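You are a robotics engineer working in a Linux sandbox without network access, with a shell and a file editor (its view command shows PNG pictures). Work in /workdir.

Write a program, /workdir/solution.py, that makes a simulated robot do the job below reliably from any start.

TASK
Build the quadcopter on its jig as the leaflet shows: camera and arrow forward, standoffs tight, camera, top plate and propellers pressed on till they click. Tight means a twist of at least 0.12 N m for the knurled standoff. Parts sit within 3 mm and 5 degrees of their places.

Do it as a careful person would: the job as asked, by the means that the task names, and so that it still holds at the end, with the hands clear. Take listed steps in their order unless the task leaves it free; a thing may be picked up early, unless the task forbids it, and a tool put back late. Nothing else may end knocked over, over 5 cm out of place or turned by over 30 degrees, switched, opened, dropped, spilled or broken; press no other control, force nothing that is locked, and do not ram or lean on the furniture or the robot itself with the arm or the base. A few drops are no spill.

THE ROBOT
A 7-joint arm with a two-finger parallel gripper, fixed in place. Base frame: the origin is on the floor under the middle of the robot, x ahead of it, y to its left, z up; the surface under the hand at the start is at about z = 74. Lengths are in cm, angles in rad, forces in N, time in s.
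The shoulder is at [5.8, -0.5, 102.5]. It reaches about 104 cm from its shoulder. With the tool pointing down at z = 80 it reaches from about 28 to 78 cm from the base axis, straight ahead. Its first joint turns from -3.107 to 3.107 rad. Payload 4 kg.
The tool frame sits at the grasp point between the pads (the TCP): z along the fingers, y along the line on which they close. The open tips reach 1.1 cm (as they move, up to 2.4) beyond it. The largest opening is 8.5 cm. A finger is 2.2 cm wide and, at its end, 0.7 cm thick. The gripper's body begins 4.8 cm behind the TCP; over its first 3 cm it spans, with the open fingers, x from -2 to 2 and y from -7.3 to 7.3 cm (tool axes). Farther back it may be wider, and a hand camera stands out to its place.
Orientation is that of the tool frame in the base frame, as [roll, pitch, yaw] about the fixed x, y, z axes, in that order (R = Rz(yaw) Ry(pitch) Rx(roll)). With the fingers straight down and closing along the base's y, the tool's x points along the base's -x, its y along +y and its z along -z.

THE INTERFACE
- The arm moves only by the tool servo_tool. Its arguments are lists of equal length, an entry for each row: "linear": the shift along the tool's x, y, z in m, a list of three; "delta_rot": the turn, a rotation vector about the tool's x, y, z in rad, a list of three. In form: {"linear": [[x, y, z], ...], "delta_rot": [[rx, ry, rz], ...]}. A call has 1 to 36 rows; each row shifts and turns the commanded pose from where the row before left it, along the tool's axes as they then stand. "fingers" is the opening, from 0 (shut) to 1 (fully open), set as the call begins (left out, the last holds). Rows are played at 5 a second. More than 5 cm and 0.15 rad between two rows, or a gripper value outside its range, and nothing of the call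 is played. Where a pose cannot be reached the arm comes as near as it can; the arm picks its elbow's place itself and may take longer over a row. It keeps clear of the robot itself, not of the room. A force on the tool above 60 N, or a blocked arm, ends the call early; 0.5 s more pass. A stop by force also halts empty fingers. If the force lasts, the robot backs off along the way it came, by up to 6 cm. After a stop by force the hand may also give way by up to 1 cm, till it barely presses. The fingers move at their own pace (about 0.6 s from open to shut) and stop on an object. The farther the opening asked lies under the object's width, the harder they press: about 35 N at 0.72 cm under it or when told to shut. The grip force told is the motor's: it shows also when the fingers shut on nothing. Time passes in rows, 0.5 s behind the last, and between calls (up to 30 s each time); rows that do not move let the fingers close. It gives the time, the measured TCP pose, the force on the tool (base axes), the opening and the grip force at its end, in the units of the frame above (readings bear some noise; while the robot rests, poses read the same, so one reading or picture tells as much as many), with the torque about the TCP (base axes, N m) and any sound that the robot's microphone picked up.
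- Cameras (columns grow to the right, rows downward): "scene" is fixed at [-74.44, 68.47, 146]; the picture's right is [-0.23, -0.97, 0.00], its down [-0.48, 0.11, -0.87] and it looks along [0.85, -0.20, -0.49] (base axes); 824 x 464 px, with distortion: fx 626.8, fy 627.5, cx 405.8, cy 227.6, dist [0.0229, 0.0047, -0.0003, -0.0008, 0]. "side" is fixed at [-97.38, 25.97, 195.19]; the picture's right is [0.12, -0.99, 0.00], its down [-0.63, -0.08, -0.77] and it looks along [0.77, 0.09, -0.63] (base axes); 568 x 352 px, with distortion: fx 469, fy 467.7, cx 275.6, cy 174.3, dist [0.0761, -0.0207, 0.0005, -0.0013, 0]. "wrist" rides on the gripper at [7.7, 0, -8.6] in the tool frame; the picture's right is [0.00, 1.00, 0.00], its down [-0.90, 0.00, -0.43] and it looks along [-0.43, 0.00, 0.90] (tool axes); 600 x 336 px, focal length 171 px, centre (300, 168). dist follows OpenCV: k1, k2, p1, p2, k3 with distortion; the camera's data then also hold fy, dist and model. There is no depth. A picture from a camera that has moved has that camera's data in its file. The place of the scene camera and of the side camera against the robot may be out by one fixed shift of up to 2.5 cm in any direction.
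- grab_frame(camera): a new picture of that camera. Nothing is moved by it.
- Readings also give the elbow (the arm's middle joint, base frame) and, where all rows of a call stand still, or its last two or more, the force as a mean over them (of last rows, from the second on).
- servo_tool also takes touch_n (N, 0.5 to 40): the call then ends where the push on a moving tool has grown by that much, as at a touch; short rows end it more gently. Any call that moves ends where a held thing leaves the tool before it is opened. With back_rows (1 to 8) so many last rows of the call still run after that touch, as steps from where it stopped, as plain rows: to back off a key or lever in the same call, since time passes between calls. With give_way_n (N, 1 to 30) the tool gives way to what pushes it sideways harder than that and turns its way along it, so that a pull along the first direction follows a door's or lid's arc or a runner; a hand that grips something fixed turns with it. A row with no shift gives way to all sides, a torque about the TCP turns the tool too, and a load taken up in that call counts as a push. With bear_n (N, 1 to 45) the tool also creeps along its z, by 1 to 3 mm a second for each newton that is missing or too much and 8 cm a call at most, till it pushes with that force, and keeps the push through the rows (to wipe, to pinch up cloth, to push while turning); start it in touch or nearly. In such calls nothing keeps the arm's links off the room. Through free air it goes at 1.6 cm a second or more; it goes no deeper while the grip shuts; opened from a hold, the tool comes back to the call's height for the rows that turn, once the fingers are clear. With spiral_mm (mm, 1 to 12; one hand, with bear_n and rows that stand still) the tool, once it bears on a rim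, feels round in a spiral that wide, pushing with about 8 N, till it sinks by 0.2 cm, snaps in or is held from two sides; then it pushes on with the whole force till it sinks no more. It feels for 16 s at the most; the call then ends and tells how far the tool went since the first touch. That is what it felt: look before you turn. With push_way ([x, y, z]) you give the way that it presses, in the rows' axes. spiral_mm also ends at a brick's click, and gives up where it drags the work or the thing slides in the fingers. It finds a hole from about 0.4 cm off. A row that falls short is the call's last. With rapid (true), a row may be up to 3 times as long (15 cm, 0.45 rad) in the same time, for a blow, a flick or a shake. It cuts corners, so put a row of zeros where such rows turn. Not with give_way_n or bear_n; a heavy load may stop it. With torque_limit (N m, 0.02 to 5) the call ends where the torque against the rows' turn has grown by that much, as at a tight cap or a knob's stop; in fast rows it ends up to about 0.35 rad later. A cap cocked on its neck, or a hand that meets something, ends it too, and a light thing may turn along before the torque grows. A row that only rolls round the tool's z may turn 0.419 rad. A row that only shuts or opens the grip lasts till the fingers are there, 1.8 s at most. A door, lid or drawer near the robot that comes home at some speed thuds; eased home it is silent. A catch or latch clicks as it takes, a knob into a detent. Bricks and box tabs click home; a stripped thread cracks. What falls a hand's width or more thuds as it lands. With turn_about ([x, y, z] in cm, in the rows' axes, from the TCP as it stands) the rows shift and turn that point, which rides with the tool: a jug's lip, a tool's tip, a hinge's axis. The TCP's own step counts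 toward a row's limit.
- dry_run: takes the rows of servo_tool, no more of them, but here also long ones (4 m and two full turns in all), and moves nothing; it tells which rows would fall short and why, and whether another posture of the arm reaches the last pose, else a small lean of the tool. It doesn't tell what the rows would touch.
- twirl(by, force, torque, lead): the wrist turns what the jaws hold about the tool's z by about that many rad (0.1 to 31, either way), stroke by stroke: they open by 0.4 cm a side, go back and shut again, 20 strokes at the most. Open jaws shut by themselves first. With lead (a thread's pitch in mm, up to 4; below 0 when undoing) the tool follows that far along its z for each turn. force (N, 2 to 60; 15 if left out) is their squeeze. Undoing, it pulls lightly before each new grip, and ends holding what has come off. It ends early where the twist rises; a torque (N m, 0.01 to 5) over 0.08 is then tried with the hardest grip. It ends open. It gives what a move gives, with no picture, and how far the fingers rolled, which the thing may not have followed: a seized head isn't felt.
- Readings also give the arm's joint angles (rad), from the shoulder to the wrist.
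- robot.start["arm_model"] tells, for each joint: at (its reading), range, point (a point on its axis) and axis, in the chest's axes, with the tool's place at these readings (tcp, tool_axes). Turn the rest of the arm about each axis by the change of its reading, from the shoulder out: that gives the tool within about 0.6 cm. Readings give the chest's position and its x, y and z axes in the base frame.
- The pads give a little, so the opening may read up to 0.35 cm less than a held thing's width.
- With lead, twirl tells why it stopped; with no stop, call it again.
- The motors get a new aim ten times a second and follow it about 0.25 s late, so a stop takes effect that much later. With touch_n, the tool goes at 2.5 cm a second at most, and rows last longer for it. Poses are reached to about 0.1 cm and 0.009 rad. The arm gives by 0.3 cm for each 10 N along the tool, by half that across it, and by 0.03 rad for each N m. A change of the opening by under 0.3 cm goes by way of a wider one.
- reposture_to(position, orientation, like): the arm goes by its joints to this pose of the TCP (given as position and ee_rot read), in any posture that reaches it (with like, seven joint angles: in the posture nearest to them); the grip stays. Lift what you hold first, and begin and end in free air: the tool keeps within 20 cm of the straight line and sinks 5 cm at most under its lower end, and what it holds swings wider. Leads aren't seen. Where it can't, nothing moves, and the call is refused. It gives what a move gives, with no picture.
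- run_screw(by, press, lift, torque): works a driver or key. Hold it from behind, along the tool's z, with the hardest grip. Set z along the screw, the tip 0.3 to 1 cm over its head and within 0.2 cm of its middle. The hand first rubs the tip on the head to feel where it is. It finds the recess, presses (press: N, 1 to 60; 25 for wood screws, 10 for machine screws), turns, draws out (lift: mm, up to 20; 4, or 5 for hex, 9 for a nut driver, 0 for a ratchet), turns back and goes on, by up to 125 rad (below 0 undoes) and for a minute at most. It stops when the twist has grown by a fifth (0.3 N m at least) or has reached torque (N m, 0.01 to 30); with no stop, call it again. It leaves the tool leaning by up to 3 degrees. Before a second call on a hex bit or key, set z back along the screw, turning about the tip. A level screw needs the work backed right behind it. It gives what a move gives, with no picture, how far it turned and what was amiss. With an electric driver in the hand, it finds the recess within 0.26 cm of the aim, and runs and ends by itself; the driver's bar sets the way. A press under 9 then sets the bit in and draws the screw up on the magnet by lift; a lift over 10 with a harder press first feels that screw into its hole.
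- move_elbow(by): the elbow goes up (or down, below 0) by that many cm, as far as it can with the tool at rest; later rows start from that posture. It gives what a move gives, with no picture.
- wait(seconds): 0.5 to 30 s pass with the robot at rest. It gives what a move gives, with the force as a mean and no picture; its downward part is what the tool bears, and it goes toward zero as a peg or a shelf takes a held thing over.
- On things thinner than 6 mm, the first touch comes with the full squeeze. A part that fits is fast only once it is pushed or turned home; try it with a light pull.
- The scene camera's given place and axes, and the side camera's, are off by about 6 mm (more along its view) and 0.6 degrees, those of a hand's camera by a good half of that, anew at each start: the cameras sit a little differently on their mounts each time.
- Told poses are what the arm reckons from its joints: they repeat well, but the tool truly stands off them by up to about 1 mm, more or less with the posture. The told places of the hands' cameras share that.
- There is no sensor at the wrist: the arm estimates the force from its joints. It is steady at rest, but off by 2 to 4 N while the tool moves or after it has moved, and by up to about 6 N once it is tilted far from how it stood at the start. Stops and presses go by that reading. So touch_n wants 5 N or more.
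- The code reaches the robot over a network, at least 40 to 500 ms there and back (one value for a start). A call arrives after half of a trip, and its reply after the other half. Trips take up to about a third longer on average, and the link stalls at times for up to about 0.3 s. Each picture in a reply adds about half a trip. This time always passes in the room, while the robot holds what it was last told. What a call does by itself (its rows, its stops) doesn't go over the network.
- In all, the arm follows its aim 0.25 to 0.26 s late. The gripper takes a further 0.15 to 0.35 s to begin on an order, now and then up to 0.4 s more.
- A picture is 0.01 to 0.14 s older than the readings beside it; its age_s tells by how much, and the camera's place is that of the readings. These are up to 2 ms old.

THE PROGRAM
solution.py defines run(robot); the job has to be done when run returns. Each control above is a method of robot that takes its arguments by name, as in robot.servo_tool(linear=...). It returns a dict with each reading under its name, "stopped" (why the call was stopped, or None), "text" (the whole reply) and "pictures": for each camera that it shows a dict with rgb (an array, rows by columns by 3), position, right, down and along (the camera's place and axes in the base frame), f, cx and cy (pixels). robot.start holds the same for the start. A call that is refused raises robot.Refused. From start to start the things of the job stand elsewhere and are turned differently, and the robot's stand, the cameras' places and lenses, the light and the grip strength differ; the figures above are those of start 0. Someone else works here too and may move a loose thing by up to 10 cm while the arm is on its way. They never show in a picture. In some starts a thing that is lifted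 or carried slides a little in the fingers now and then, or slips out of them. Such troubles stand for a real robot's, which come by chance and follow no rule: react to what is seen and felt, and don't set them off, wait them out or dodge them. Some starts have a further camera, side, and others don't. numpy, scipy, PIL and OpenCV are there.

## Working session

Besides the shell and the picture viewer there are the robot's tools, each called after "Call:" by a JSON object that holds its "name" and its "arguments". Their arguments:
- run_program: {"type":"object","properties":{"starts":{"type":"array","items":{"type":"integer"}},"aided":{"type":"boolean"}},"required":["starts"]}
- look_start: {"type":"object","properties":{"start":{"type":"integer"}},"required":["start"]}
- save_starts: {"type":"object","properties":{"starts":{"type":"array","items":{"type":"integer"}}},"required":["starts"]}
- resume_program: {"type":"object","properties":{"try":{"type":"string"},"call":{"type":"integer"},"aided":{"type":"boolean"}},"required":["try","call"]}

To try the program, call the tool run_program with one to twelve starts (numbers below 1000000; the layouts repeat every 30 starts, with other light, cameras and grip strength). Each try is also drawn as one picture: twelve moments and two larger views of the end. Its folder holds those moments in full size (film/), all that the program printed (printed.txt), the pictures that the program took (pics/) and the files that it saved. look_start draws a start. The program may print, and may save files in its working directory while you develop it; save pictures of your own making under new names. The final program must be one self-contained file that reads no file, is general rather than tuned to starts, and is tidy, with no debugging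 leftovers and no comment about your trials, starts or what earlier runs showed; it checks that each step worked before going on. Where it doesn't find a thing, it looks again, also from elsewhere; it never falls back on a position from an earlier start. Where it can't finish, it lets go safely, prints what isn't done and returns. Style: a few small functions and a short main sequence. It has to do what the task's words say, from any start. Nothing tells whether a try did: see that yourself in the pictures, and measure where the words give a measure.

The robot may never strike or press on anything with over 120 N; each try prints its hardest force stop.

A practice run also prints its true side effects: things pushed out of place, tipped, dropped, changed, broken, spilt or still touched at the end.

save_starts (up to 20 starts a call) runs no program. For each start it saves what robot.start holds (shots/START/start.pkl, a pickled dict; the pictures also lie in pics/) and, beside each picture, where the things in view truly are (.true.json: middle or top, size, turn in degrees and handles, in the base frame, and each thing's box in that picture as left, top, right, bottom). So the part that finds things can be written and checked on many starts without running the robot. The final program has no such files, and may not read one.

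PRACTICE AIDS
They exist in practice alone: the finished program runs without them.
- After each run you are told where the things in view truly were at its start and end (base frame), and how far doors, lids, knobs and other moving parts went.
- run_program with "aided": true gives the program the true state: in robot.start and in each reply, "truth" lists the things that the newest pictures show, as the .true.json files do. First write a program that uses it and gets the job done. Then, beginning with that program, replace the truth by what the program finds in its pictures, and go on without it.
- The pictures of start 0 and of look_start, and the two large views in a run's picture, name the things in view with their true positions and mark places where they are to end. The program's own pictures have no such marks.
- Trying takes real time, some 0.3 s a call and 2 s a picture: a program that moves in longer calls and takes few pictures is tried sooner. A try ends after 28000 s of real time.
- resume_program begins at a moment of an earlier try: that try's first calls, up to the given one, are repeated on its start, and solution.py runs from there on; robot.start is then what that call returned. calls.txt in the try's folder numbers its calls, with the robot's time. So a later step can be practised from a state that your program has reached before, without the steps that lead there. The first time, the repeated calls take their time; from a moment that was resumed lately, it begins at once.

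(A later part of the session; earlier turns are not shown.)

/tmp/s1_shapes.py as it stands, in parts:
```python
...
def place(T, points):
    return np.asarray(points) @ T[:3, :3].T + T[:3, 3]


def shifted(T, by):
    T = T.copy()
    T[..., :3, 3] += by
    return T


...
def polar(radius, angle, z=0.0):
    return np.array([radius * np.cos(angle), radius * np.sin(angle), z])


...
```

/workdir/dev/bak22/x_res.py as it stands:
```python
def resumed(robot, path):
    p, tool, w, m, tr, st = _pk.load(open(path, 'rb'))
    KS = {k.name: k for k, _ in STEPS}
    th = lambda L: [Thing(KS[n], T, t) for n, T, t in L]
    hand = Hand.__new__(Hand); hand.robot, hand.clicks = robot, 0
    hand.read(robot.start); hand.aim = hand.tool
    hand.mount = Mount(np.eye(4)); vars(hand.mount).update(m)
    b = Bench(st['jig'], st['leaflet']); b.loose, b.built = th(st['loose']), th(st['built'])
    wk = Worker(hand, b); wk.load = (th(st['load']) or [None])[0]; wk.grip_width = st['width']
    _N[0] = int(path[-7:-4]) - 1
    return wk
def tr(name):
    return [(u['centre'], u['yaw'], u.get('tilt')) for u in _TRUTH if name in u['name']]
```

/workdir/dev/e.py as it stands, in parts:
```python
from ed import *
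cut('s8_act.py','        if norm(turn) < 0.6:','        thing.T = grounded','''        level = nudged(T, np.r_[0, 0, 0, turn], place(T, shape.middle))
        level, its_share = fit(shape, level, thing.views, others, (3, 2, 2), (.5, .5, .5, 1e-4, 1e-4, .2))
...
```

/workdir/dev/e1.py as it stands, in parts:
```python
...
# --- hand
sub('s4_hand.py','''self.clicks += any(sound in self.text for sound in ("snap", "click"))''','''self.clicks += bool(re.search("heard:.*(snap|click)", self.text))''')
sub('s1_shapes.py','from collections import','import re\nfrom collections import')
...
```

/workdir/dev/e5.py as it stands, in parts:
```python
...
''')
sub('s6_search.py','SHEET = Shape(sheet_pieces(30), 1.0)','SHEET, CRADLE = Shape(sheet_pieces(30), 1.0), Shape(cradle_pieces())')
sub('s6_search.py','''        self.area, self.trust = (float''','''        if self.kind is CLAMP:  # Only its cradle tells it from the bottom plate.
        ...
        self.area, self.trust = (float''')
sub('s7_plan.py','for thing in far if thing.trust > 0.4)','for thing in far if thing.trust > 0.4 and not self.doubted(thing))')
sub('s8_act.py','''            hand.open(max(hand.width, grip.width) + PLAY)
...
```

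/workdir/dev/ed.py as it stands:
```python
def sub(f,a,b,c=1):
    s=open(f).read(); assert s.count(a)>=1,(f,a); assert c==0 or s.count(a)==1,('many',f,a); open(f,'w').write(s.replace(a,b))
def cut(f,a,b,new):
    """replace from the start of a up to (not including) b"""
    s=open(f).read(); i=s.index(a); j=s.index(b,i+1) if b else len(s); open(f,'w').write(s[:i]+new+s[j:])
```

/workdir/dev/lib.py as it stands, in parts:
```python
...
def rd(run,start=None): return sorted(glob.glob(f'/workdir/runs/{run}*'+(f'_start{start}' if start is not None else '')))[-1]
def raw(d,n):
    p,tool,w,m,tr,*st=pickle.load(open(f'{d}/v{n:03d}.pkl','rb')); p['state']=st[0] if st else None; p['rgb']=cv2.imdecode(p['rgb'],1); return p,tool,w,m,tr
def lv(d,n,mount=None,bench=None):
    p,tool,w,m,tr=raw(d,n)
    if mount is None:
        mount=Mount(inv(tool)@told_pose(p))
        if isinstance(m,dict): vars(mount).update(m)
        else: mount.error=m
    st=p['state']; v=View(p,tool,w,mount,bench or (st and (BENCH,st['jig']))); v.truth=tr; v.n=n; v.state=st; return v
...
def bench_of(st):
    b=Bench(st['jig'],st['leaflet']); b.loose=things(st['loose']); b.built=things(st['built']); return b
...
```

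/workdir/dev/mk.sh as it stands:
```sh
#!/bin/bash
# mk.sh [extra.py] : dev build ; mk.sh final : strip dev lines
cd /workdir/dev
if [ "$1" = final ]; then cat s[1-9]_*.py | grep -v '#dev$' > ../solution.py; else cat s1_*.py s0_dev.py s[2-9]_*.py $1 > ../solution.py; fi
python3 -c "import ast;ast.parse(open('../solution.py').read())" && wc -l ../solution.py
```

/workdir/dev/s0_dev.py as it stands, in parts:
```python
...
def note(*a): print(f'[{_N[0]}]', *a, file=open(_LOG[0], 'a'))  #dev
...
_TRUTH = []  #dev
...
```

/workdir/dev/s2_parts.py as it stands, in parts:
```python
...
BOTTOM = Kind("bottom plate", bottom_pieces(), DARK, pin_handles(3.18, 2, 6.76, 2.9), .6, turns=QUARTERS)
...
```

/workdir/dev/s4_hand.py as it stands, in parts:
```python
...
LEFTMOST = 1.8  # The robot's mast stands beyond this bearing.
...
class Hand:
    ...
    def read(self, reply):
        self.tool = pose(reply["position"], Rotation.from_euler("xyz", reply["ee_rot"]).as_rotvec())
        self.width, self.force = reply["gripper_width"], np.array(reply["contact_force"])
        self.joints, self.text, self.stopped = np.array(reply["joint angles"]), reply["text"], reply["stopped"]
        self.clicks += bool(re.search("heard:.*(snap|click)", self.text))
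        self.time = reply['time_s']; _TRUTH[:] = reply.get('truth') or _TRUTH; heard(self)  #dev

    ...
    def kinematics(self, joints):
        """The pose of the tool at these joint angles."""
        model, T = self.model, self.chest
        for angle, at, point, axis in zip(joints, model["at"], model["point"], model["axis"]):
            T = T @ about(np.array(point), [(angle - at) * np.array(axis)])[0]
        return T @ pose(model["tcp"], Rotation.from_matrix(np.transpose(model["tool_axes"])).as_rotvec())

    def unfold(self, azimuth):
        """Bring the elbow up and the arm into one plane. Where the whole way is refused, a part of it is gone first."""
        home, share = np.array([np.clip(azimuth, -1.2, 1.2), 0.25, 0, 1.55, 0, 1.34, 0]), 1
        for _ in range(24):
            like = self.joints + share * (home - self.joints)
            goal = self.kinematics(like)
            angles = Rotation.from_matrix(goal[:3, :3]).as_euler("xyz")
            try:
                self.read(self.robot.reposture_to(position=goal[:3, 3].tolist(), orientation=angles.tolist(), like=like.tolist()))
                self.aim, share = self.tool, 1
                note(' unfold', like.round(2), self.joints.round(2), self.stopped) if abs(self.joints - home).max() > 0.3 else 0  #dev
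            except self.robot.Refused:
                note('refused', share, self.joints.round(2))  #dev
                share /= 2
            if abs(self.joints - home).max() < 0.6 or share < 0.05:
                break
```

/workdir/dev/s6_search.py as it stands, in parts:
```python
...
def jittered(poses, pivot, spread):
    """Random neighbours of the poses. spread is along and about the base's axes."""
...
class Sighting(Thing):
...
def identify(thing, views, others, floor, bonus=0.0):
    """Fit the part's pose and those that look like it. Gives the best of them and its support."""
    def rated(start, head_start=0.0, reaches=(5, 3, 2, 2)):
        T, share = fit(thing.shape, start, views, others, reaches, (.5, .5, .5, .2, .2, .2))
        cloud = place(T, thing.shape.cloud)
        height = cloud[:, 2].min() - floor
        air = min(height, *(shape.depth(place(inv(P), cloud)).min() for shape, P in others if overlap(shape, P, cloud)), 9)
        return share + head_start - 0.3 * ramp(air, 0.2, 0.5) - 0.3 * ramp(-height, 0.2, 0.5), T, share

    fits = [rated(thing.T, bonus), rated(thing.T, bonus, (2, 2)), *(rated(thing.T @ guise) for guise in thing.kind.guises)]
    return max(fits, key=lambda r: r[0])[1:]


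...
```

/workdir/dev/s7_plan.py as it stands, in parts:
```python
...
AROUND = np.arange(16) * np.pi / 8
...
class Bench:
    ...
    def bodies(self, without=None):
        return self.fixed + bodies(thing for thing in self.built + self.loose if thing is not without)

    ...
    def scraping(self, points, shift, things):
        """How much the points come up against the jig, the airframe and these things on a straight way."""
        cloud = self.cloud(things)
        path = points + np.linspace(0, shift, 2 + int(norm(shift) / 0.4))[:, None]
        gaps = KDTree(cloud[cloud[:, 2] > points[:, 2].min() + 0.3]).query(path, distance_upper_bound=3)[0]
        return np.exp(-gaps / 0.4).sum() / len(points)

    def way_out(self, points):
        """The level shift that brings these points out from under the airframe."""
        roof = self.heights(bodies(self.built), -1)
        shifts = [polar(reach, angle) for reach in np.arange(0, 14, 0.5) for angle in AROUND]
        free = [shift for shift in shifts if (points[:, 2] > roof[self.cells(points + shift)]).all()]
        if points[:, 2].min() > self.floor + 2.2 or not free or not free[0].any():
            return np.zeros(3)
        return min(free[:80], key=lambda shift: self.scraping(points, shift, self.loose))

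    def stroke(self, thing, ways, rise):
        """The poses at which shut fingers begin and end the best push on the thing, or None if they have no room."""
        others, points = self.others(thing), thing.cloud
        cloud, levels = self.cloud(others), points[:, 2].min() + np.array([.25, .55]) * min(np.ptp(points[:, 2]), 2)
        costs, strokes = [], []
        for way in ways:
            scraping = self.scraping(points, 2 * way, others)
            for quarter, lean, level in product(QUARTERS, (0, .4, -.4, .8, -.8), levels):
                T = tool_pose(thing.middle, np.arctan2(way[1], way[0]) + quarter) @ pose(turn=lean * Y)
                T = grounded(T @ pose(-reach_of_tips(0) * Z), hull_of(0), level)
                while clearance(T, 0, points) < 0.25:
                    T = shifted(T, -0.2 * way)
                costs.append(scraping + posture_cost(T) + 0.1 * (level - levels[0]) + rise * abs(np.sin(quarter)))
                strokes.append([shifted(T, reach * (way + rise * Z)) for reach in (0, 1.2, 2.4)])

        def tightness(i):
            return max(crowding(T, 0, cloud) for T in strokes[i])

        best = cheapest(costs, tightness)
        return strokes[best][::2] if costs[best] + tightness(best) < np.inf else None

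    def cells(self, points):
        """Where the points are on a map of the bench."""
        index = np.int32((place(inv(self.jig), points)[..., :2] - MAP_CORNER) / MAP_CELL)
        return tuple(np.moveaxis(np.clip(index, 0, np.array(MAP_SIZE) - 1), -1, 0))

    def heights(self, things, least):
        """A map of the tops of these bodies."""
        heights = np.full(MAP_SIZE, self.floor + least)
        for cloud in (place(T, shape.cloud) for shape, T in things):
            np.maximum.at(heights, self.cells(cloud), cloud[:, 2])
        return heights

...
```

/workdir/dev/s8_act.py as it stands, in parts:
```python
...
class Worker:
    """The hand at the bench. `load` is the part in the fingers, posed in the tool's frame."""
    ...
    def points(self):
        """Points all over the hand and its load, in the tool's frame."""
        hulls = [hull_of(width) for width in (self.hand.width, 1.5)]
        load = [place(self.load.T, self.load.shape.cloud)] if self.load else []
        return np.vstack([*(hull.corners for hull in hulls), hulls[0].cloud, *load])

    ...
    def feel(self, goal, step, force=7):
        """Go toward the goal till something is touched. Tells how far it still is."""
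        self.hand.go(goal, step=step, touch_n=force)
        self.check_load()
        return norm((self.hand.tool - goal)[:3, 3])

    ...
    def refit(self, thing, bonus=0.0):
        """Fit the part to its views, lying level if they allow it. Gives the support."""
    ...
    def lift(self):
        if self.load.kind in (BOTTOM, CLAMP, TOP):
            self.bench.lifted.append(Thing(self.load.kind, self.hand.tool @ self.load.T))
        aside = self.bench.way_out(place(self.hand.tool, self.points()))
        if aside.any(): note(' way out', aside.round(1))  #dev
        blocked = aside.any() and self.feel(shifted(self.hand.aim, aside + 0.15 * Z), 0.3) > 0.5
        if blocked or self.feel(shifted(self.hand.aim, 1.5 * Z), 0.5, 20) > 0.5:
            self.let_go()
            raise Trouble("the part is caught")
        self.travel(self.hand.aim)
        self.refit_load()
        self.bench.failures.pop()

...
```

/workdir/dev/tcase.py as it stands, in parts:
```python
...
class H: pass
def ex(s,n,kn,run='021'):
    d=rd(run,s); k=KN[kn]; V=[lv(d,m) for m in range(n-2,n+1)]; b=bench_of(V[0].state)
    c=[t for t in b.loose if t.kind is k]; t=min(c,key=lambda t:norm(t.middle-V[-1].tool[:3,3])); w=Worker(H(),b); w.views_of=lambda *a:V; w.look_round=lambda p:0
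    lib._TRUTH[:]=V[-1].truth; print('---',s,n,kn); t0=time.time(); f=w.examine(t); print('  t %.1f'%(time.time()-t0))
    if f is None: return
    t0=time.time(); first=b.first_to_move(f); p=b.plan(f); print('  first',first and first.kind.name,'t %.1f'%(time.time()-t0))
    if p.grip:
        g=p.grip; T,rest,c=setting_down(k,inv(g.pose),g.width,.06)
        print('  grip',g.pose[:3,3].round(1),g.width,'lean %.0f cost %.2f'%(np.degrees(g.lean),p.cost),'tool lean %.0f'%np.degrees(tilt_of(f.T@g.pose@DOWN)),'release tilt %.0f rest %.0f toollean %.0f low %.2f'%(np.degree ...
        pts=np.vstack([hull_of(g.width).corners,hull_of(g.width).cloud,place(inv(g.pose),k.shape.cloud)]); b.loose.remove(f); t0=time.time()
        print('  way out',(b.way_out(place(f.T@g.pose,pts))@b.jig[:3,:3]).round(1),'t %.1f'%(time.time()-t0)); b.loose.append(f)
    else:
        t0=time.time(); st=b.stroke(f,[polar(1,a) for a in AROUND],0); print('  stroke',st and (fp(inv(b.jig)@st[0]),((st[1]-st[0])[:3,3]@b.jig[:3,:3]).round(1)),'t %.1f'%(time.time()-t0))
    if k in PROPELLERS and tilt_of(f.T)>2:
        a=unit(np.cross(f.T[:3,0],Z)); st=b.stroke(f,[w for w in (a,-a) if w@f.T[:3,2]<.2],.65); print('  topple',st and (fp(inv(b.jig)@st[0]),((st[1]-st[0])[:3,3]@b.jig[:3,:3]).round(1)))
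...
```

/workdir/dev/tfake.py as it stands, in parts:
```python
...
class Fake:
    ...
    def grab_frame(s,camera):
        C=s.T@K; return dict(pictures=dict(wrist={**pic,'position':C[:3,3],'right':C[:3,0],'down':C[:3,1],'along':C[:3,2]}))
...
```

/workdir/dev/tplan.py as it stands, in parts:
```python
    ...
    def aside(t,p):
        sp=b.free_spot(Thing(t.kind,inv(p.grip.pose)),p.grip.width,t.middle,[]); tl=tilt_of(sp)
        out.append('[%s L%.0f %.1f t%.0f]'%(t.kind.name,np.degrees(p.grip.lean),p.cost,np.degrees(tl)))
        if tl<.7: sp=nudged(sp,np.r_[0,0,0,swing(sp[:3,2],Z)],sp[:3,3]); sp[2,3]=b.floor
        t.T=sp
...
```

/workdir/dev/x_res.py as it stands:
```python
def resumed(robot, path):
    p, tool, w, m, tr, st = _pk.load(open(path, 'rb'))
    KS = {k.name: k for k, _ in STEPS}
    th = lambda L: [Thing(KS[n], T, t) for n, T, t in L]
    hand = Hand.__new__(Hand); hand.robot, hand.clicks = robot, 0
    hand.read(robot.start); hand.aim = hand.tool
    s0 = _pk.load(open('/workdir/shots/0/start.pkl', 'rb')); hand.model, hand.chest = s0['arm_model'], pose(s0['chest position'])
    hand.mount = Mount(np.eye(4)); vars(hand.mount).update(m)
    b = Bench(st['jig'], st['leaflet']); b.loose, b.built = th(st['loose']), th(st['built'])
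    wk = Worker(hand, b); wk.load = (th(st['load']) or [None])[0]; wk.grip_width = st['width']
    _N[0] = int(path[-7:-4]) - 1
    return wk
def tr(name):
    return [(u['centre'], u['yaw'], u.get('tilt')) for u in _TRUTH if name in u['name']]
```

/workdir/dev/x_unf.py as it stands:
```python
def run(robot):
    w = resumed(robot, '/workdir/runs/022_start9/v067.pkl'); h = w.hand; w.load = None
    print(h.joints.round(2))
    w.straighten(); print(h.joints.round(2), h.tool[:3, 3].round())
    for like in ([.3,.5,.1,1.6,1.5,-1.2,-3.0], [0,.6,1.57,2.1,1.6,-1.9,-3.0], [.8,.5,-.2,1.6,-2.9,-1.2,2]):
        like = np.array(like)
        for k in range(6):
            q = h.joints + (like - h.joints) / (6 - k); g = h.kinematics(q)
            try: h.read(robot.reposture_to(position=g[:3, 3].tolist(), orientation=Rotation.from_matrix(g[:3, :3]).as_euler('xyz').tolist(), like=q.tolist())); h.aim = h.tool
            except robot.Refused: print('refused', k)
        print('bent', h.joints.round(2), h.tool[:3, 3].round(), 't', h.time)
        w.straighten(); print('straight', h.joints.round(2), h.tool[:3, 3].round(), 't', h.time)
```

View /tmp/a.png

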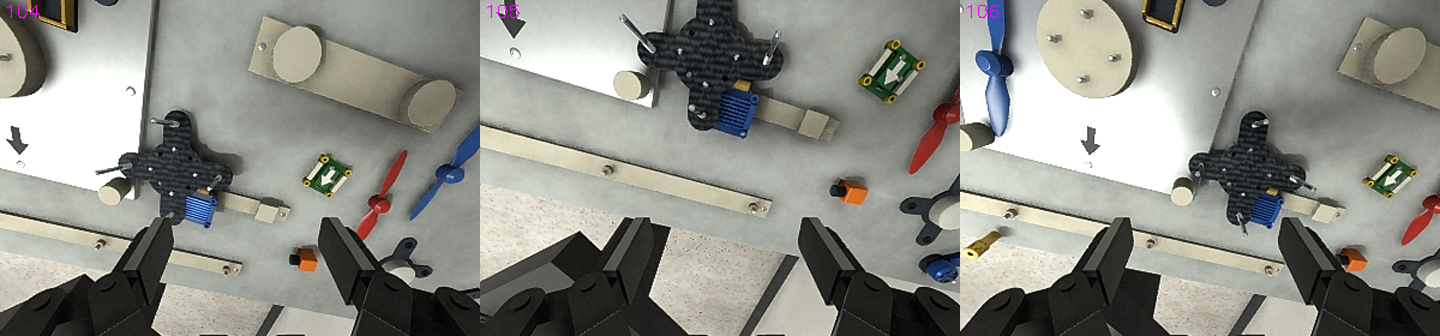

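```bash
cd /workdir/dev && python3 - <<'E'
from ed import *
sub('s6_search.py','''    return max(fits, key=lambda r: r[0])[1:]
''','''    for _ in range(20):
        best = max(fits, key=lambda r: r[0])
        if best[2] < 0.55:
            fits.append(rated(jittered(best[1][None], thing.shape.middle, (.6, .6, .8, .2, .2, .1))[0], 0, (7, 5, 3, 2)))
    return max(fits, key=lambda r: r[0])[1:]
''')
E
cat > t.py <<'E'
from tcase import *
d=rd('022',7)
for n in (106,121):
    V=[lv(d,m) for m in range(n-2,n+1)]; st=raw(d,n+1)[0]['state']; b=bench_of(V[0].state); lib._TRUTH[:]=V[-1].truth
    t=[t for t in b.loose if t.kind is BOTTOM][0]; T0=t.T; w=Worker(H(),b); t.views=V
    for k in range(4):
        t.T=T0; t0=time.time(); w.refit(t); print('   %.1f s'%(time.time()-t0))
for s,n,kn in [(8,43,'red propeller'),(8,125,'blue propeller'),(8,88,'flight controller'),(12,111,'blue propeller'),(12,52,'red arm'),(8,64,'red arm'),(7,76,'blue arm')]: ex(s,n,kn,'022')
E
OMP_NUM_THREADS=1 python3 -u t.py | cat
```

```text
[0]  fit bottom plate (6.1 15.4 1.39 y-124 t14) sup 0.56 T(-1 -0 -1 t15)
   0.8 s
[0]  fit bottom plate (6.1 15.4 1.38 y-124 t15) sup 0.67 T(1 -1 -1 t15)
   0.6 s
[0]  fit bottom plate (6.1 15.4 1.37 y-124 t15) sup 0.66 T(1 -1 -0 t15)
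   1.1 s
[0]  fit bottom plate (7.5 15.9 0.53 y-122 t0) sup 0.20 T(8 18 7 t15)
   1.4 s
[0]  fit bottom plate (6.1 15.4 1.35 y-35 t14) sup 0.65 T(1 -1 -0 t15)
   0.1 s
[0]  fit bottom plate (6.1 15.4 1.35 y-35 t14) sup 0.65 T(1 -1 -0 t15)
   0.1 s
[0]  fit bottom plate (6.1 15.4 1.35 y-35 t14) sup 0.65 T(1 -1 -0 t15)
   0.1 s
[0]  fit bottom plate (6.1 15.4 1.35 y-35 t14) sup 0.65 T(1 -1 -0 t15)
   0.1 s
--- 8 43 red propeller
[0]  fit red propeller (6.3 53.3 0.92 y13 t90) sup 0.54 
  t 2.3
  first red propeller t 0.3
  grip [-0.  -1.8  2.3] 1.8 lean 80 cost 1.81 tool lean 10 release tilt 19 rest 0 toollean 61 low 0.95
  way out [0. 0. 0.] t 0.0
--- 8 125 blue propeller
[0]  fit blue propeller (0.8 37.1 0.94 y102 t90) sup 0.50 T(-1 -1 -0 t90)
  t 2.7
  first blue propeller t 0.1
  grip [-0.  -1.8  2.3] 1.8 lean 80 cost 1.81 tool lean 10 release tilt 19 rest 0 toollean 61 low 0.95
  way out [0. 0. 0.] t 0.0
--- 8 88 flight controller
[0]  fit flight controller (7.0 29.1 1.44 y-33 t180) sup 0.50 T(-0 0 -0 t159)
  t 1.9
  first flight controller t 0.3
  grip [-1.3  0.  -1.5] 3.72 lean 180 cost 6.28 tool lean 0 release tilt 180 rest 180 toollean 0 low 0.10
  way out [0. 0. 0.] t 0.0
--- 12 111 blue propeller
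[0]  fit blue propeller (-1.5 42.0 0.91 y58 t90) sup 0.62 T(1 1 -0 t90)
  t 1.5
  first blue propeller t 0.2
  grip [-0.   1.8  2.7] 1.8 lean 60 cost 3.18 tool lean 30 release tilt 10 rest 0 toollean 50 low 0.29
  way out [0. 0. 0.] t 0.0
--- 12 52 red arm
[0]  fit red arm (10.7 -43.7 0.95 y-88 t98) sup 0.65 T(1 0 0 t96)
  t 0.6
  first red arm t 0.3
  grip [ 9.5 -1.8  0.4] 0.73 lean 90 cost 1.91 tool lean 9 release tilt 29 rest 0 toollean 61 low -0.10
  way out [0. 0. 0.] t 0.0
--- 8 64 red arm
[0]  fit red arm (13.9 59.4 0.90 y-83 t96) sup 0.56 T(-0 -1 0 t96)
  t 1.5
  first red arm t 0.0
  grip [ 9.5 -1.8  0.4] 0.73 lean 90 cost 1.20 tool lean 7 release tilt 29 rest 0 toollean 61 low -0.10
  way out [0. 0. 0.] t 0.0
--- 7 76 blue arm
[0]  fit blue arm (20.3 28.4 0.88 y98 t96) sup 0.71 T(0 0 0 t96)
  t 1.9
  first blue arm t 0.1
  grip [9.5 1.8 0.4] 0.73 lean 90 cost 1.50 tool lean 7 release tilt 29 rest 0 toollean 61 low -0.10
  way out [0. 0. 0.] t 0.0
```

```bash
cd /workdir/dev
./mk.sh "x_res.py x_unf.py"
```

```text
2061 ../solution.py
```

Call:
{"name": "resume_program", "arguments": {"try": "022_start9", "call": 225}}

```text
start 9: the program ran to its end; ended at 479 s after 38 calls; force stops 0; side effects: none; picture: runs/023_start9/film.png
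truly, at the start (base frame, cm): studded bottom plate middle [63.0, 16.2, 76.7], turned 72.0 degrees; red motor arm middle [25.3, 72.8, 75.6], turned 113.0 degrees; blue motor arm middle [53.2, 37.6, 76.2], turned 151.0 degrees; red motor arm middle [26.8, 54.2, 76.9], turned -76.0 degrees; blue motor arm middle [34.8, 59.3, 77.1], turned -35.0 degrees; clamp plate middle [84.8, 12.8, 75.4], turned -74.0 degrees; blue speed controller board middle [54.3, 14.0, 75.6], turned -41.0 degrees; green flight controller board middle [59.8, 8.7, 75.6], turned -41.0 degrees; knurled standoff middle [15.6, 72.6, 75.6], turned -159.0 degrees; knurled standoff middle [26.8, 32.7, 75.6], turned -53.0 degrees; knurled standoff middle [40.7, 69.2, 75.6], turned 33.0 degrees; knurled standoff middle [29.3, 42.0, 75.6], turned 21.0 degrees; orange nose camera middle [64.6, -6.6, 75.1], turned -53.0 degrees; antenna top plate middle [71.9, 2.4, 74.9], turned 59.0 degrees; red propeller middle [6.4, 58.8, 74.8], turned 36.0 degrees; blue propeller middle [36.8, 17.2, 75.4], turned -33.0 degrees
truly, at the end (base frame, cm): studded bottom plate middle [63.0, 16.2, 76.7], turned 72.0 degrees; red motor arm middle [25.3, 72.8, 75.6], turned 113.0 degrees; blue motor arm middle [9.4, 47.4, 75.2], turned 117.0 degrees; red motor arm middle [26.8, 54.2, 76.9], turned -76.0 degrees; blue motor arm middle [34.8, 59.3, 77.1], turned -35.0 degrees; clamp plate middle [84.8, 12.8, 75.4], turned -74.0 degrees; blue speed controller board middle [54.3, 14.0, 75.6], turned -41.0 degrees; green flight controller board middle [59.8, 8.7, 75.6], turned -41.0 degrees; knurled standoff middle [15.6, 72.6, 75.6], turned -159.0 degrees; knurled standoff middle [26.8, 32.7, 75.6], turned -53.0 degrees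; knurled standoff middle [40.7, 69.2, 75.6], turned 33.0 degrees; knurled standoff middle [29.3, 42.0, 75.6], turned 21.0 degrees; orange nose camera middle [64.6, -6.6, 75.1], turned -53.0 degrees; antenna top plate middle [71.9, 2.4, 74.9], turned 59.0 degrees; red propeller middle [6.4, 58.8, 74.8], turned 36.0 degrees; blue propeller middle [36.8, 17.2, 75.4], turned -33.0 degrees
[ 2.36  0.83 -0.16  1.93 -2.04 -1.29  1.91]
[ 2.38  0.63 -0.12  1.9  -2.13 -1.37  1.83] [-5. 40. 95.]
refused 0
refused 1
refused 2
bent [ 0.29  0.5   0.09  1.6   1.5  -1.2  -2.99] [ 57.  41. 118.] t 407.7
straight [ 0.04  0.25 -0.03  1.55  0.01  1.34 -0.01] [ 47.   3. 105.] t 421.1
bent [-0.02  0.53  1.48  2.1   1.63 -1.8  -3.  ] [ 48. -19. 110.] t 435.5
straight [-1.06  0.25 -0.01  1.55  0.    1.34 -0.  ] [ 26. -36. 105.] t 449.4
bent [ 0.75  0.51 -0.28  1.6  -2.86 -1.2   1.96] [35. 32. 93.] t 463.2
straight [ 0.93  0.25 -0.    1.55 -0.    1.34  0.  ] [ 30.  33. 105.] t 478.7
```

```bash
cd /workdir/dev && cat ../runs/023_start9/log.txt | cut -c1-200; cat ../runs/023_start9/calls.txt | tail -42 | head -30 | tr '\n' ';'
```

```text
[66] refused 1 [ 2.38  0.63 -0.12  1.9  -2.13 -1.37  1.83]
[66] refused 0.5 [ 2.38  0.63 -0.12  1.9  -2.13 -1.37  1.83]
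[66] refused 0.25 [ 2.38  0.63 -0.12  1.9  -2.13 -1.37  1.83]
[66] refused 0.125 [ 2.38  0.63 -0.12  1.9  -2.13 -1.37  1.83]
[66] refused 0.0625 [ 2.38  0.63 -0.12  1.9  -2.13 -1.37  1.83]
[66]  straight [ 2.38  0.63 -0.12  1.9  -2.13 -1.37  1.83]
[66]  straight [ 0.04  0.25 -0.03  1.55  0.01  1.34 -0.01]
[66]  straight [-1.06  0.25 -0.01  1.55  0.    1.34 -0.  ]
[66]  straight [ 0.93  0.25 -0.    1.55 -0.    1.34  0.  ]
214 366.6 s servo_tool;215 368.1 s servo_tool;216 369.1 s servo_tool;217 369.2 s grab_frame;218 375.9 s servo_tool;219 376.0 s grab_frame;220 377.2 s servo_tool;221 378.9 s servo_tool;222 381.4 s servo_tool;223 382.7 s servo_tool;224 384.1 s servo_tool;225 385.6 s servo_tool;226 386.5 s servo_tool;227 388.1 s servo_tool;228 389.2 s servo_tool;229 396.8 s reposture_to;230 402.2 s reposture_to;231 407.7 s reposture_to;232 408.6 s servo_tool;233 410.3 s servo_tool;234 411.5 s servo_tool;235 421.1 s reposture_to;236 423.5 s reposture_to;237 425.9 s reposture_to;238 428.3 s reposture_to;239 430.6 s reposture_to;240 433.0 s reposture_to;241 435.5 s reposture_to;242 436.3 s servo_tool;243 438.0 s servo_tool;
```

```bash
cd /workdir/dev && python3 - <<'E'
from ed import *
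cut('s4_hand.py','    def unfold(self, azimuth):',None,'''    def reposture(self, joints):
        """Go to these joint angles. Tells whether there was a way."""
        goal = self.kinematics(joints)
        angles = Rotation.from_matrix(goal[:3, :3]).as_euler("xyz")
        try:
            self.read(self.robot.reposture_to(position=goal[:3, 3].tolist(), orientation=angles.tolist(), like=joints.tolist()))
        except self.robot.Refused:
            note('refused', self.joints.round(2), joints.round(2))  #dev
            return False
        self.aim = self.tool
        return True

    def unfold(self, azimuth):
        """Bring the elbow up and the arm into one plane. Where the whole way is refused, a part of it is gone first."""
        home = np.array([np.clip(azimuth, -1.2, 1.2), 0.25, 0, 1.55, 0, 1.34, 0])
        for _ in range(4):
            moved = any(self.reposture(self.joints + share * (home - self.joints)) for share in np.linspace(1, 0.1, 10))
            if not moved or abs(self.joints - home).max() < 0.6:
                break
''')
E
cat tfake.py | head -50; ./mk.sh; OMP_NUM_THREADS=1 timeout 500 python3 tfake.py 3 2>&1 | tail -5
```

```text
# control-flow test with a kinematic fake robot and perfect sight
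from lib import *
import lib,warnings; warnings.simplefilter('ignore')
D={**pickle.load(open('/tmp/det0.pkl','rb')),**pickle.load(open('/tmp/det6.pkl','rb'))}
pic,tool0,*_=raw(rd('011',3),30); K=inv(tool0)@told_pose(pic)
class Fake:
    class Refused(Exception): pass
    def __init__(s): s.T=over(45,.3,100,0); s.w=8.5; s.t=0; s.worker=None; s.bad=Counter(); s.start=s.reply(); s.start['pictures']=s.grab_frame('wrist')['pictures']
    def reply(s,text=''): return dict(position=s.T[:3,3].tolist(),ee_rot=Rotation.from_matrix(s.T[:3,:3]).as_euler('xyz'),gripper_width=s.w,contact_force=[0,0,0],text=text,stopped=None,time_s=s.t,**{'joint angles':[0]*7})
    def servo_tool(s,linear,delta_rot,fingers=None,**k):
        assert 0<len(linear)<=36
        if fingers is not None: s.w=fingers*8.5 or s.next_w
        w=s.worker; cl=w.bench.cloud(w.bench.loose if w.load else [])
        for l,r in zip(linear,delta_rot):
            assert norm(np.array(l))<.05 and norm(np.array(r))<.15,(l,r)
            s.T=s.T@pose(np.array(l)*100,r); s.t+=.2
            if not np.isfinite(posture_cost(s.T)): s.bad['reach']+=1; s.bad['%.1f'%wrap(lean_and_heading(s.T)[1]-bearing(s.T))+'/%.0f'%norm(place(s.T,-WRIST*Z)-SHOULDER)]+=1
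            if clearance(s.T,s.w,cl)<-.05: s.bad['hit %.2f %s %s'%(clearance(s.T,s.w,cl),fp(inv(w.bench.jig)@s.T),bool(w.load))]+=1
        s.t+=.7; return s.reply('heard: snap' if 'bear_n' in k else '')
    def twirl(s,**k): return s.reply('rose to the torque')
    def grab_frame(s,camera):
        C=s.T@K; return dict(pictures=dict(wrist={**pic,'position':C[:3,3],'right':C[:3,0],'down':C[:3,1],'along':C[:3,2]}))
lib.identify=lambda t,*a:(t.T,.9); lib.support=lambda *a:.9; lib.keep=lambda *a:0; lib.fit=lambda sh,T,*a,**k:(T,.9); lib.evidence=lambda *a:(np.ones(1),np.ones(1)); lib.report=lambda b:0
def upd(b,views,point=None,radius=65):
    for t in b.loose:
        if t.trust==.6:
            r=t.kind.rest_of(t.T); t.T=grounded(nudged(t.T,np.r_[0,0,0,swing(t.T[:3,:3]@r[2,:3],Z)],t.middle),t.shape,b.floor); t.trust=1
    return [t for t in b.loose if point is not None and norm(t.middle-point)<radius]
Bench.update=upd
g0=Worker.grasp
def grasp(w,thing,grip): w.hand.robot.next_w=grip.width; g0(w,thing,grip)
Worker.grasp=grasp
for s in map(int,sys.argv[1:]):
    J,lf,F=D[s]; log=[]; lib.note=lambda *a:log.append(' '.join(map(str,a)))
    r=Fake(); b=Bench(J,lf); b.loose=things(F); w=r.worker=Worker(Hand(r),b); t0=time.time(); out=[]
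    for seat in b.airframe:
        if not any(t.kind is seat.kind for t in b.loose): b.built.append(seat); out.append('(no %s)'%seat.kind.name); continue
        n=len(log); ok=fit_part(w,seat)
        out.append(seat.kind.name.split()[-1][:3]+''.join('a' if 'plan aside' in l else '!'+l[3:22] if l[:2]=='!!' else '' for l in log[n:])+('' if ok else ' FAIL')+(str(dict(r.bad)) if r.bad else '')); r.bad.clear()
        if not ok: break
    if os.environ.get("V"): print("\n".join(log[-int(os.environ["V"]):]))
    print(s,'t %.0f cpu %.0f'%(r.t,time.time()-t0),*out)
2038 ../solution.py
                                                                  ~~~~^^^
  File "s4_hand.py", line 45, in __init__
    self.model, self.chest = robot.start["arm_model"], pose(robot.start["chest position"])
                             ~~~~~~~~~~~^^^^^^^^^^^^^
KeyError: 'arm_model'
```

```bash
cd /workdir/dev && python3 - <<'E'
from ed import *
sub('tfake.py',"s.start['pictures']=s.grab_frame('wrist')['pictures']","s.start['pictures']=s.grab_frame('wrist')['pictures']; s.start['arm_model']=None; s.start['chest position']=[0,0,102.5]")
E
(OMP_NUM_THREADS=1 timeout 550 python3 tfake.py 0 1 2 3 4 5 2>&1 | tail -8 | cut -c1-400) & (OMP_NUM_THREADS=1 timeout 550 python3 tfake.py 6 7 8 9 14 19 2>&1 | tail -8| cut -c1-400); wait
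```

```text
6 t 750 cpu 7 plaaaa arm arm arm arm pla sta staa sta staa cam con con pla pro pro pro pro
7 t 737 cpu 5 plaaaa arm arm arm arm pla sta staa staa sta cam con con pla pro pro pro pro
8 t 661 cpu 4 plaaa arm arm{'hit -0.09 (-2.1 2.1 5.04 y135 t180) True': 1} arm arm pla sta sta sta staaa cam con (no flight controller) (no top plate) pro pro pro pro
9 t 659 cpu 4 plaa arm arm arm arm pla sta sta staa staa cam con con pla pro pro pro pro
14 t 715 cpu 5 plaaa arm arm arma{'reach': 2, '-0.5/53': 2} arm pla sta staa sta sta cam con con pla pro pro pro pro
19 t 685 cpu 4 plaaaa arm arm arm arm pla sta sta sta sta{'reach': 2, '1.2/73': 2} cam con con pla pro pro pro pro
0 t 745 cpu 6 plaaaa arm arma arm arm pla sta sta staa staa{'reach': 3, '-0.7/70': 1, '-0.7/73': 2} cam con (no flight controller) pla pro pro pro pro
1 t 751 cpu 8 plaaa arm arm arm arm plaa sta sta sta staa cama con con{'hit -0.08 (-0.0 0.0 6.47 y90 t180) True': 1} pla pro pro pro{'hit -0.15 (16.8 8.0 3.02 y135 t180) True': 1, 'hit -0.30 (17.0 7.8 3.05 y135 t180) True': 1, 'hit -0.31 (17.2 7.6 3.07 y135 t180) True': 1, 'hit -0.31 (17.4 7.4 3.10 y135 t180) True': 1, 'hit -0.28 (17.4 7.4 3.47 y135 t180) True': 1, 'hit -0.28 (17.4 7.4 3.85 y135 t
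2 t 779 cpu 5 plaaaa arm arma arm arm{'reach': 2, '-1.7/73': 1, '-1.8/73': 1} pla sta sta staa sta cam con con pla pro proa pro pro
3 t 764 cpu 5 plaaaaa arm arm arm arm pla sta sta sta sta cama con con pla pro pro pro pro
4 t 698 cpu 5 plaaa arm arm arm arm plaa sta sta sta sta cam con con{'hit -0.08 (-0.0 0.0 6.47 y90 t180) True': 1} pla pro pro pro pro
5 t 609 cpu 3 plaa arm arm arm arm pla sta sta sta sta cam con (no flight controller) pla pro pro pro pro
```

```bash
cd /workdir/dev && sed -i 's/    if os.environ.get("V")/    print([l for l in log if "way out" in l])\n    if os.environ.get("V")/' tfake.py && (OMP_NUM_THREADS=1 timeout 550 python3 tfake.py 0 1 2 3 4 5 6 7 8 9 14 19 2>&1 | grep '^\['); V=14 OMP_NUM_THREADS=1 python3 tfake.py 1 | cut -c1-200 | head -20; grep -n "def rack_pieces" -A22 s2_parts.py
```

```text
[]
[' way out [-1.5  0.   0. ]']
[]
[]
[]
[]
[]
[]
[]
[]
[]
[]
[]
== red propeller t 716 cpu 9
 seat [0.0 0.0 0.0 -0.0 0.0 0.0] sup 0.90
 fit red propeller (10.6 -48.4 0.02 y11 t0) sup 0.90 
 plan direct at -0.0 -0.0 2.5 w 1.8 lean 0 cost 0.13
 hover col 1.00 sup 0.90 n 224
 fit red propeller (10.6 -48.4 0.02 y11 t0) sup 0.90 
 shut 1.80 of 1.80 [0 0 0]
 held [0.0 -0.0 0.0 0.0 -0.0 0.0] sup 0.90 w 1.80 
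 held [-0.0 0.0 -0.0 0.0 0.0 0.0] sup 0.90 w 1.80 
 down [-0.0 -0.0 -1.5 -0.0 0.0 0.0] [0 0 0] 
  ~ heard: snap t 748.0
 bear 15 {} [0 0 0] heard: snap
 pressed [0.0 -0.0 -1.5 -0.0 0.0 0.0]
 end [0.0 0.0 0.0 -0.0 0.0 0.0] sup 0.90 rival 0.90 col 1.00 
1 t 752 cpu 9 plaaa arm arm arm arm plaa sta sta sta staa cama con con pla pro pro pro pro
24:def rack_pieces():
25-    """The racks that are screwed to the bench round the jig."""
26-    tray = [box((-13, 12), (-32.4, -20.6), (0, .4), BEIGE),
27-            *(box((-12, 11), (y - .5, y + .5), (.4, 1.5), BEIGE) for y in (-31.7, -21.7))]
28-    strip = [box((-8, 10.9), (-40.7, -38.4), (0, .4), BEIGE),
29-             *(disc(.2, (.4, 1.5), BEIGE, (x, -39.5), sides=6) for x in (-5.75, -.95, 3.85, 8.65))]
30-    pucks = [box((-8.45, -4.55), (19.7, 38.7), (0, .4), BEIGE), *(disc(1.9, (.4, 1.8), BEIGE, (-6.5, y)) for y in (23, 35.4))]
31-    blocks = [box((7.6, 9.5), (15.7, 28.7), (0, .4), BEIGE),
32-              *(box((7.5, 9.6), (y - 1.05, y + 1.05), (.4, 1.2), BEIGE) for y in (18.55, 25.95))]
33-    rail = [box((17.75, 20.05), (-26.1, 26.1), (0, .4), BEIGE),
34-            *(disc(r, (.4, h), BEIGE, (18.9, y), sides=8) for y in (-24, -8, 8, 24) for r, h in ((.55, 1.1), (.2, 1.8)))]
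35-    return [box((-11.5, 11.5), (-11.5, 11.5), (0, .6), GREY), *tray, *strip, *pucks, *blocks, *rail]
36-
37-
38-def sheet_pieces(height):
39-    return moved(pose(turn=-np.pi / 6 * Y), box((-.1, 0), (-21, 21), (0, height), PAPER))
40-
41-
42-def leaflet_pieces():
43-    """The lower part of the leaflet, which leans back, and the bare bench round its foot."""
44-    sides = [box((-4, 0), y, (-.1, 0), GREY) for y in ((21, 25), (-25, -21))]
45-    return [*sheet_pieces(8), box((0, 4), (-25, 25), (-.1, 0), GREY), *sides]
46-
```

```bash
cd /workdir/dev && python3 - <<'E'
from ed import *
cut('s7_plan.py','    def way_out(self, points):','    def stroke(','''    def way_out(self, points):
        """The shifts that bring these points off a peg and out from under the airframe, if they are under it."""
        roof = self.heights(bodies(self.built), -1)
        shifts = [polar(reach, angle) for reach in np.arange(0, 14, 0.5) for angle in AROUND]
        free = [shift for shift in shifts if (points[:, 2] > roof[self.cells(points + shift)]).all()]
        if points[:, 2].min() > self.floor + 2.2 or not free or not free[0].any():
            return []
        airframe = KDTree(np.vstack([thing.cloud for thing in self.built]))
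        rise = next((z for z in (1, 0.6, 0.3) if airframe.query(points + z * Z)[0].min() > 0.3), 0.15) * Z
        return [rise, min(free[:80], key=lambda shift: self.scraping(points + rise, shift, self.loose))]

''')
sub('s8_act.py','''        aside = self.bench.way_out(place(self.hand.tool, self.points()))
        if aside.any(): note(' way out', aside.round(1))  #dev
        blocked = aside.any() and self.feel(shifted(self.hand.aim, aside + 0.15 * Z), 0.3) > 0.5
''','''        shifts = self.bench.way_out(place(self.hand.tool, self.points()))
        if shifts: note(' way out', np.round(shifts, 1).tolist())  #dev
        blocked = any(self.feel(shifted(self.hand.aim, shift), 0.3) > 0.5 for shift in shifts)
''')
sub('tcase.py',"(b.way_out(place(f.T@g.pose,pts))@b.jig[:3,:3]).round(1)","[(x@b.jig[:3,:3]).round(1) for x in b.way_out(place(f.T@g.pose,pts))]")
E
OMP_NUM_THREADS=1 python3 tfake.py 1 | cut -c1-600; OMP_NUM_THREADS=1 python3 -u tcase.py | cut -c1-150 | grep -v "^  t \|first"; ./mk.sh
```

```text
[]
1 t 752 cpu 8 plaaa arm arm arm arm plaa sta sta sta staa cama con con pla pro pro pro pro
--- 20 158 speed controller
[0]  fit speed controller (4.1 13.2 0.81 y-43 t180) sup 0.74 T(1 -0 3 t172)
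  grip [-1.5  0.  -1.9] 3.72 lean 160 cost 8.63 tool lean 20 release tilt 180 rest 180 toollean 20 low 0.24
  way out [] t 0.0
--- 27 169 flight controller
[0]  fit flight controller (0.8 15.0 0.80 y8 t180) sup 0.72 T(-0 -0 -0 t180)
  grip [ 1.3  0.  -1.5] 3.72 lean 180 cost 6.36 tool lean 0 release tilt 180 rest 180 toollean 0 low 0.10
  way out [] t 0.0
--- 22 84 blue arm
[0]  fit blue arm (-5.8 -20.4 2.44 y-105 t149) sup 0.76 T(-0 0 -0 t148)
  grip [ 7.8 -0.  -1.7] 1.82 lean 180 cost 4.86 tool lean 31 release tilt 119 rest 96 toollean 61 low 0.16
  way out [] t 0.0
--- 23 89 blue arm
[0]  fit blue arm (0.7 -2.5 1.44 y-109 t144) sup 0.81 T(-0 -0 -0 t144)
  grip [ 7.9 -0.  -2. ] 1.82 lean 170 cost 5.67 tool lean 36 release tilt 118 rest 96 toollean 61 low 0.13
  way out [] t 0.0
--- 29 104 red arm
[0]  fit red arm (6.3 -5.8 4.26 y158 t166) sup 0.78 T(-1 -0 1 t166)
  grip [ 7.8 -0.  -1.7] 1.82 lean 180 cost 4.70 tool lean 14 release tilt 119 rest 96 toollean 61 low 0.16
  way out [array([-0. , -0. ,  0.1]), array([-2.3, -5.6, -0. ])] t 3.6
--- 3 82 blue arm
[0]  fit blue arm (-6.1 4.9 0.60 y-78 t0) sup 0.77 T(0 0 -0 t0)
  grip [14.  -0.   3.2] 2.82 lean 0 cost 0.50 tool lean 0 release tilt 0 rest 0 toollean 0 low 0.85
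  way out [array([-0. ,  0. ,  0.6]), array([-1.4, -0.6, -0. ])] t 1.7
--- 25 186 standoff
[0]  fit standoff (5.5 2.2 0.98 y65 t84) sup 0.80 T(1 -1 2 t90)
  grip [-0.   1.8  4.3] 1.6 lean 60 cost 3.05 tool lean 24 release tilt 3 rest 0 toollean 57 low 0.11
  way out [array([-0. , -0. ,  0.6]), array([0.4, 0.4, 0. ])] t 1.0
--- 28 253 standoff
[0]  fit standoff (9.2 -11.5 1.12 y-135 t84) sup 0.87 T(1 -0 0 t90)
  stroke None t 12.7
--- 28 227 standoff
[0]  fit standoff (0.6 -4.6 1.21 y-79 t84) sup 0.92 T(1 0 -1 t90)
  stroke ('(-3.3 -7.2 3.39 y135 t180)', array([1.7, 1.7, 0. ])) t 13.6
--- 1 169 standoff
[0]  fit standoff (1.6 -6.7 1.31 y-129 t91) sup 0.82 T(-0 -0 0 t90)
  stroke ('(2.6 -7.7 3.45 y-113 t157)', array([-2.2,  0.9,  0. ])) t 7.4
--- 20 309 red propeller
[0]  fit red propeller (7.1 -20.2 1.56 y-13 t134) sup 0.81 T(1 0 -0 t136)
  stroke ('(-0.1 -19.6 2.86 y-90 t180)', array([2.4, 0. , 0. ])) t 4.2
  topple ('(7.8 -17.3 2.86 y-103 t180)', array([-0.5, -2.3,  1.6]))
--- 5 199 red propeller
[0]  fit red propeller (4.1 29.0 1.74 y-43 t180) sup 0.86 T(-0 -1 -0 t178)
  grip [ 0.   0.  -1.9] 1.8 lean 180 cost 6.20 tool lean 0 release tilt 119 rest 90 toollean 61 low -0.22
  way out [] t 0.0
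  topple ('(5.7 30.8 2.77 y-133 t180)', array([-1.6, -1.8,  1.6]))
--- 18 319 top plate
[0]  fit top plate (2.2 5.0 4.29 y-157 t60) sup 0.58 T(1 -0 -0 t59)
  grip [0.  0.9 2.7] 4 lean 40 cost 0.91 tool lean 20 release tilt 0 rest 0 toollean 40 low 0.35
  way out [array([-0.,  0.,  1.]), array([ 0.,  6., -0.])] t 3.7
2040 ../solution.py
```

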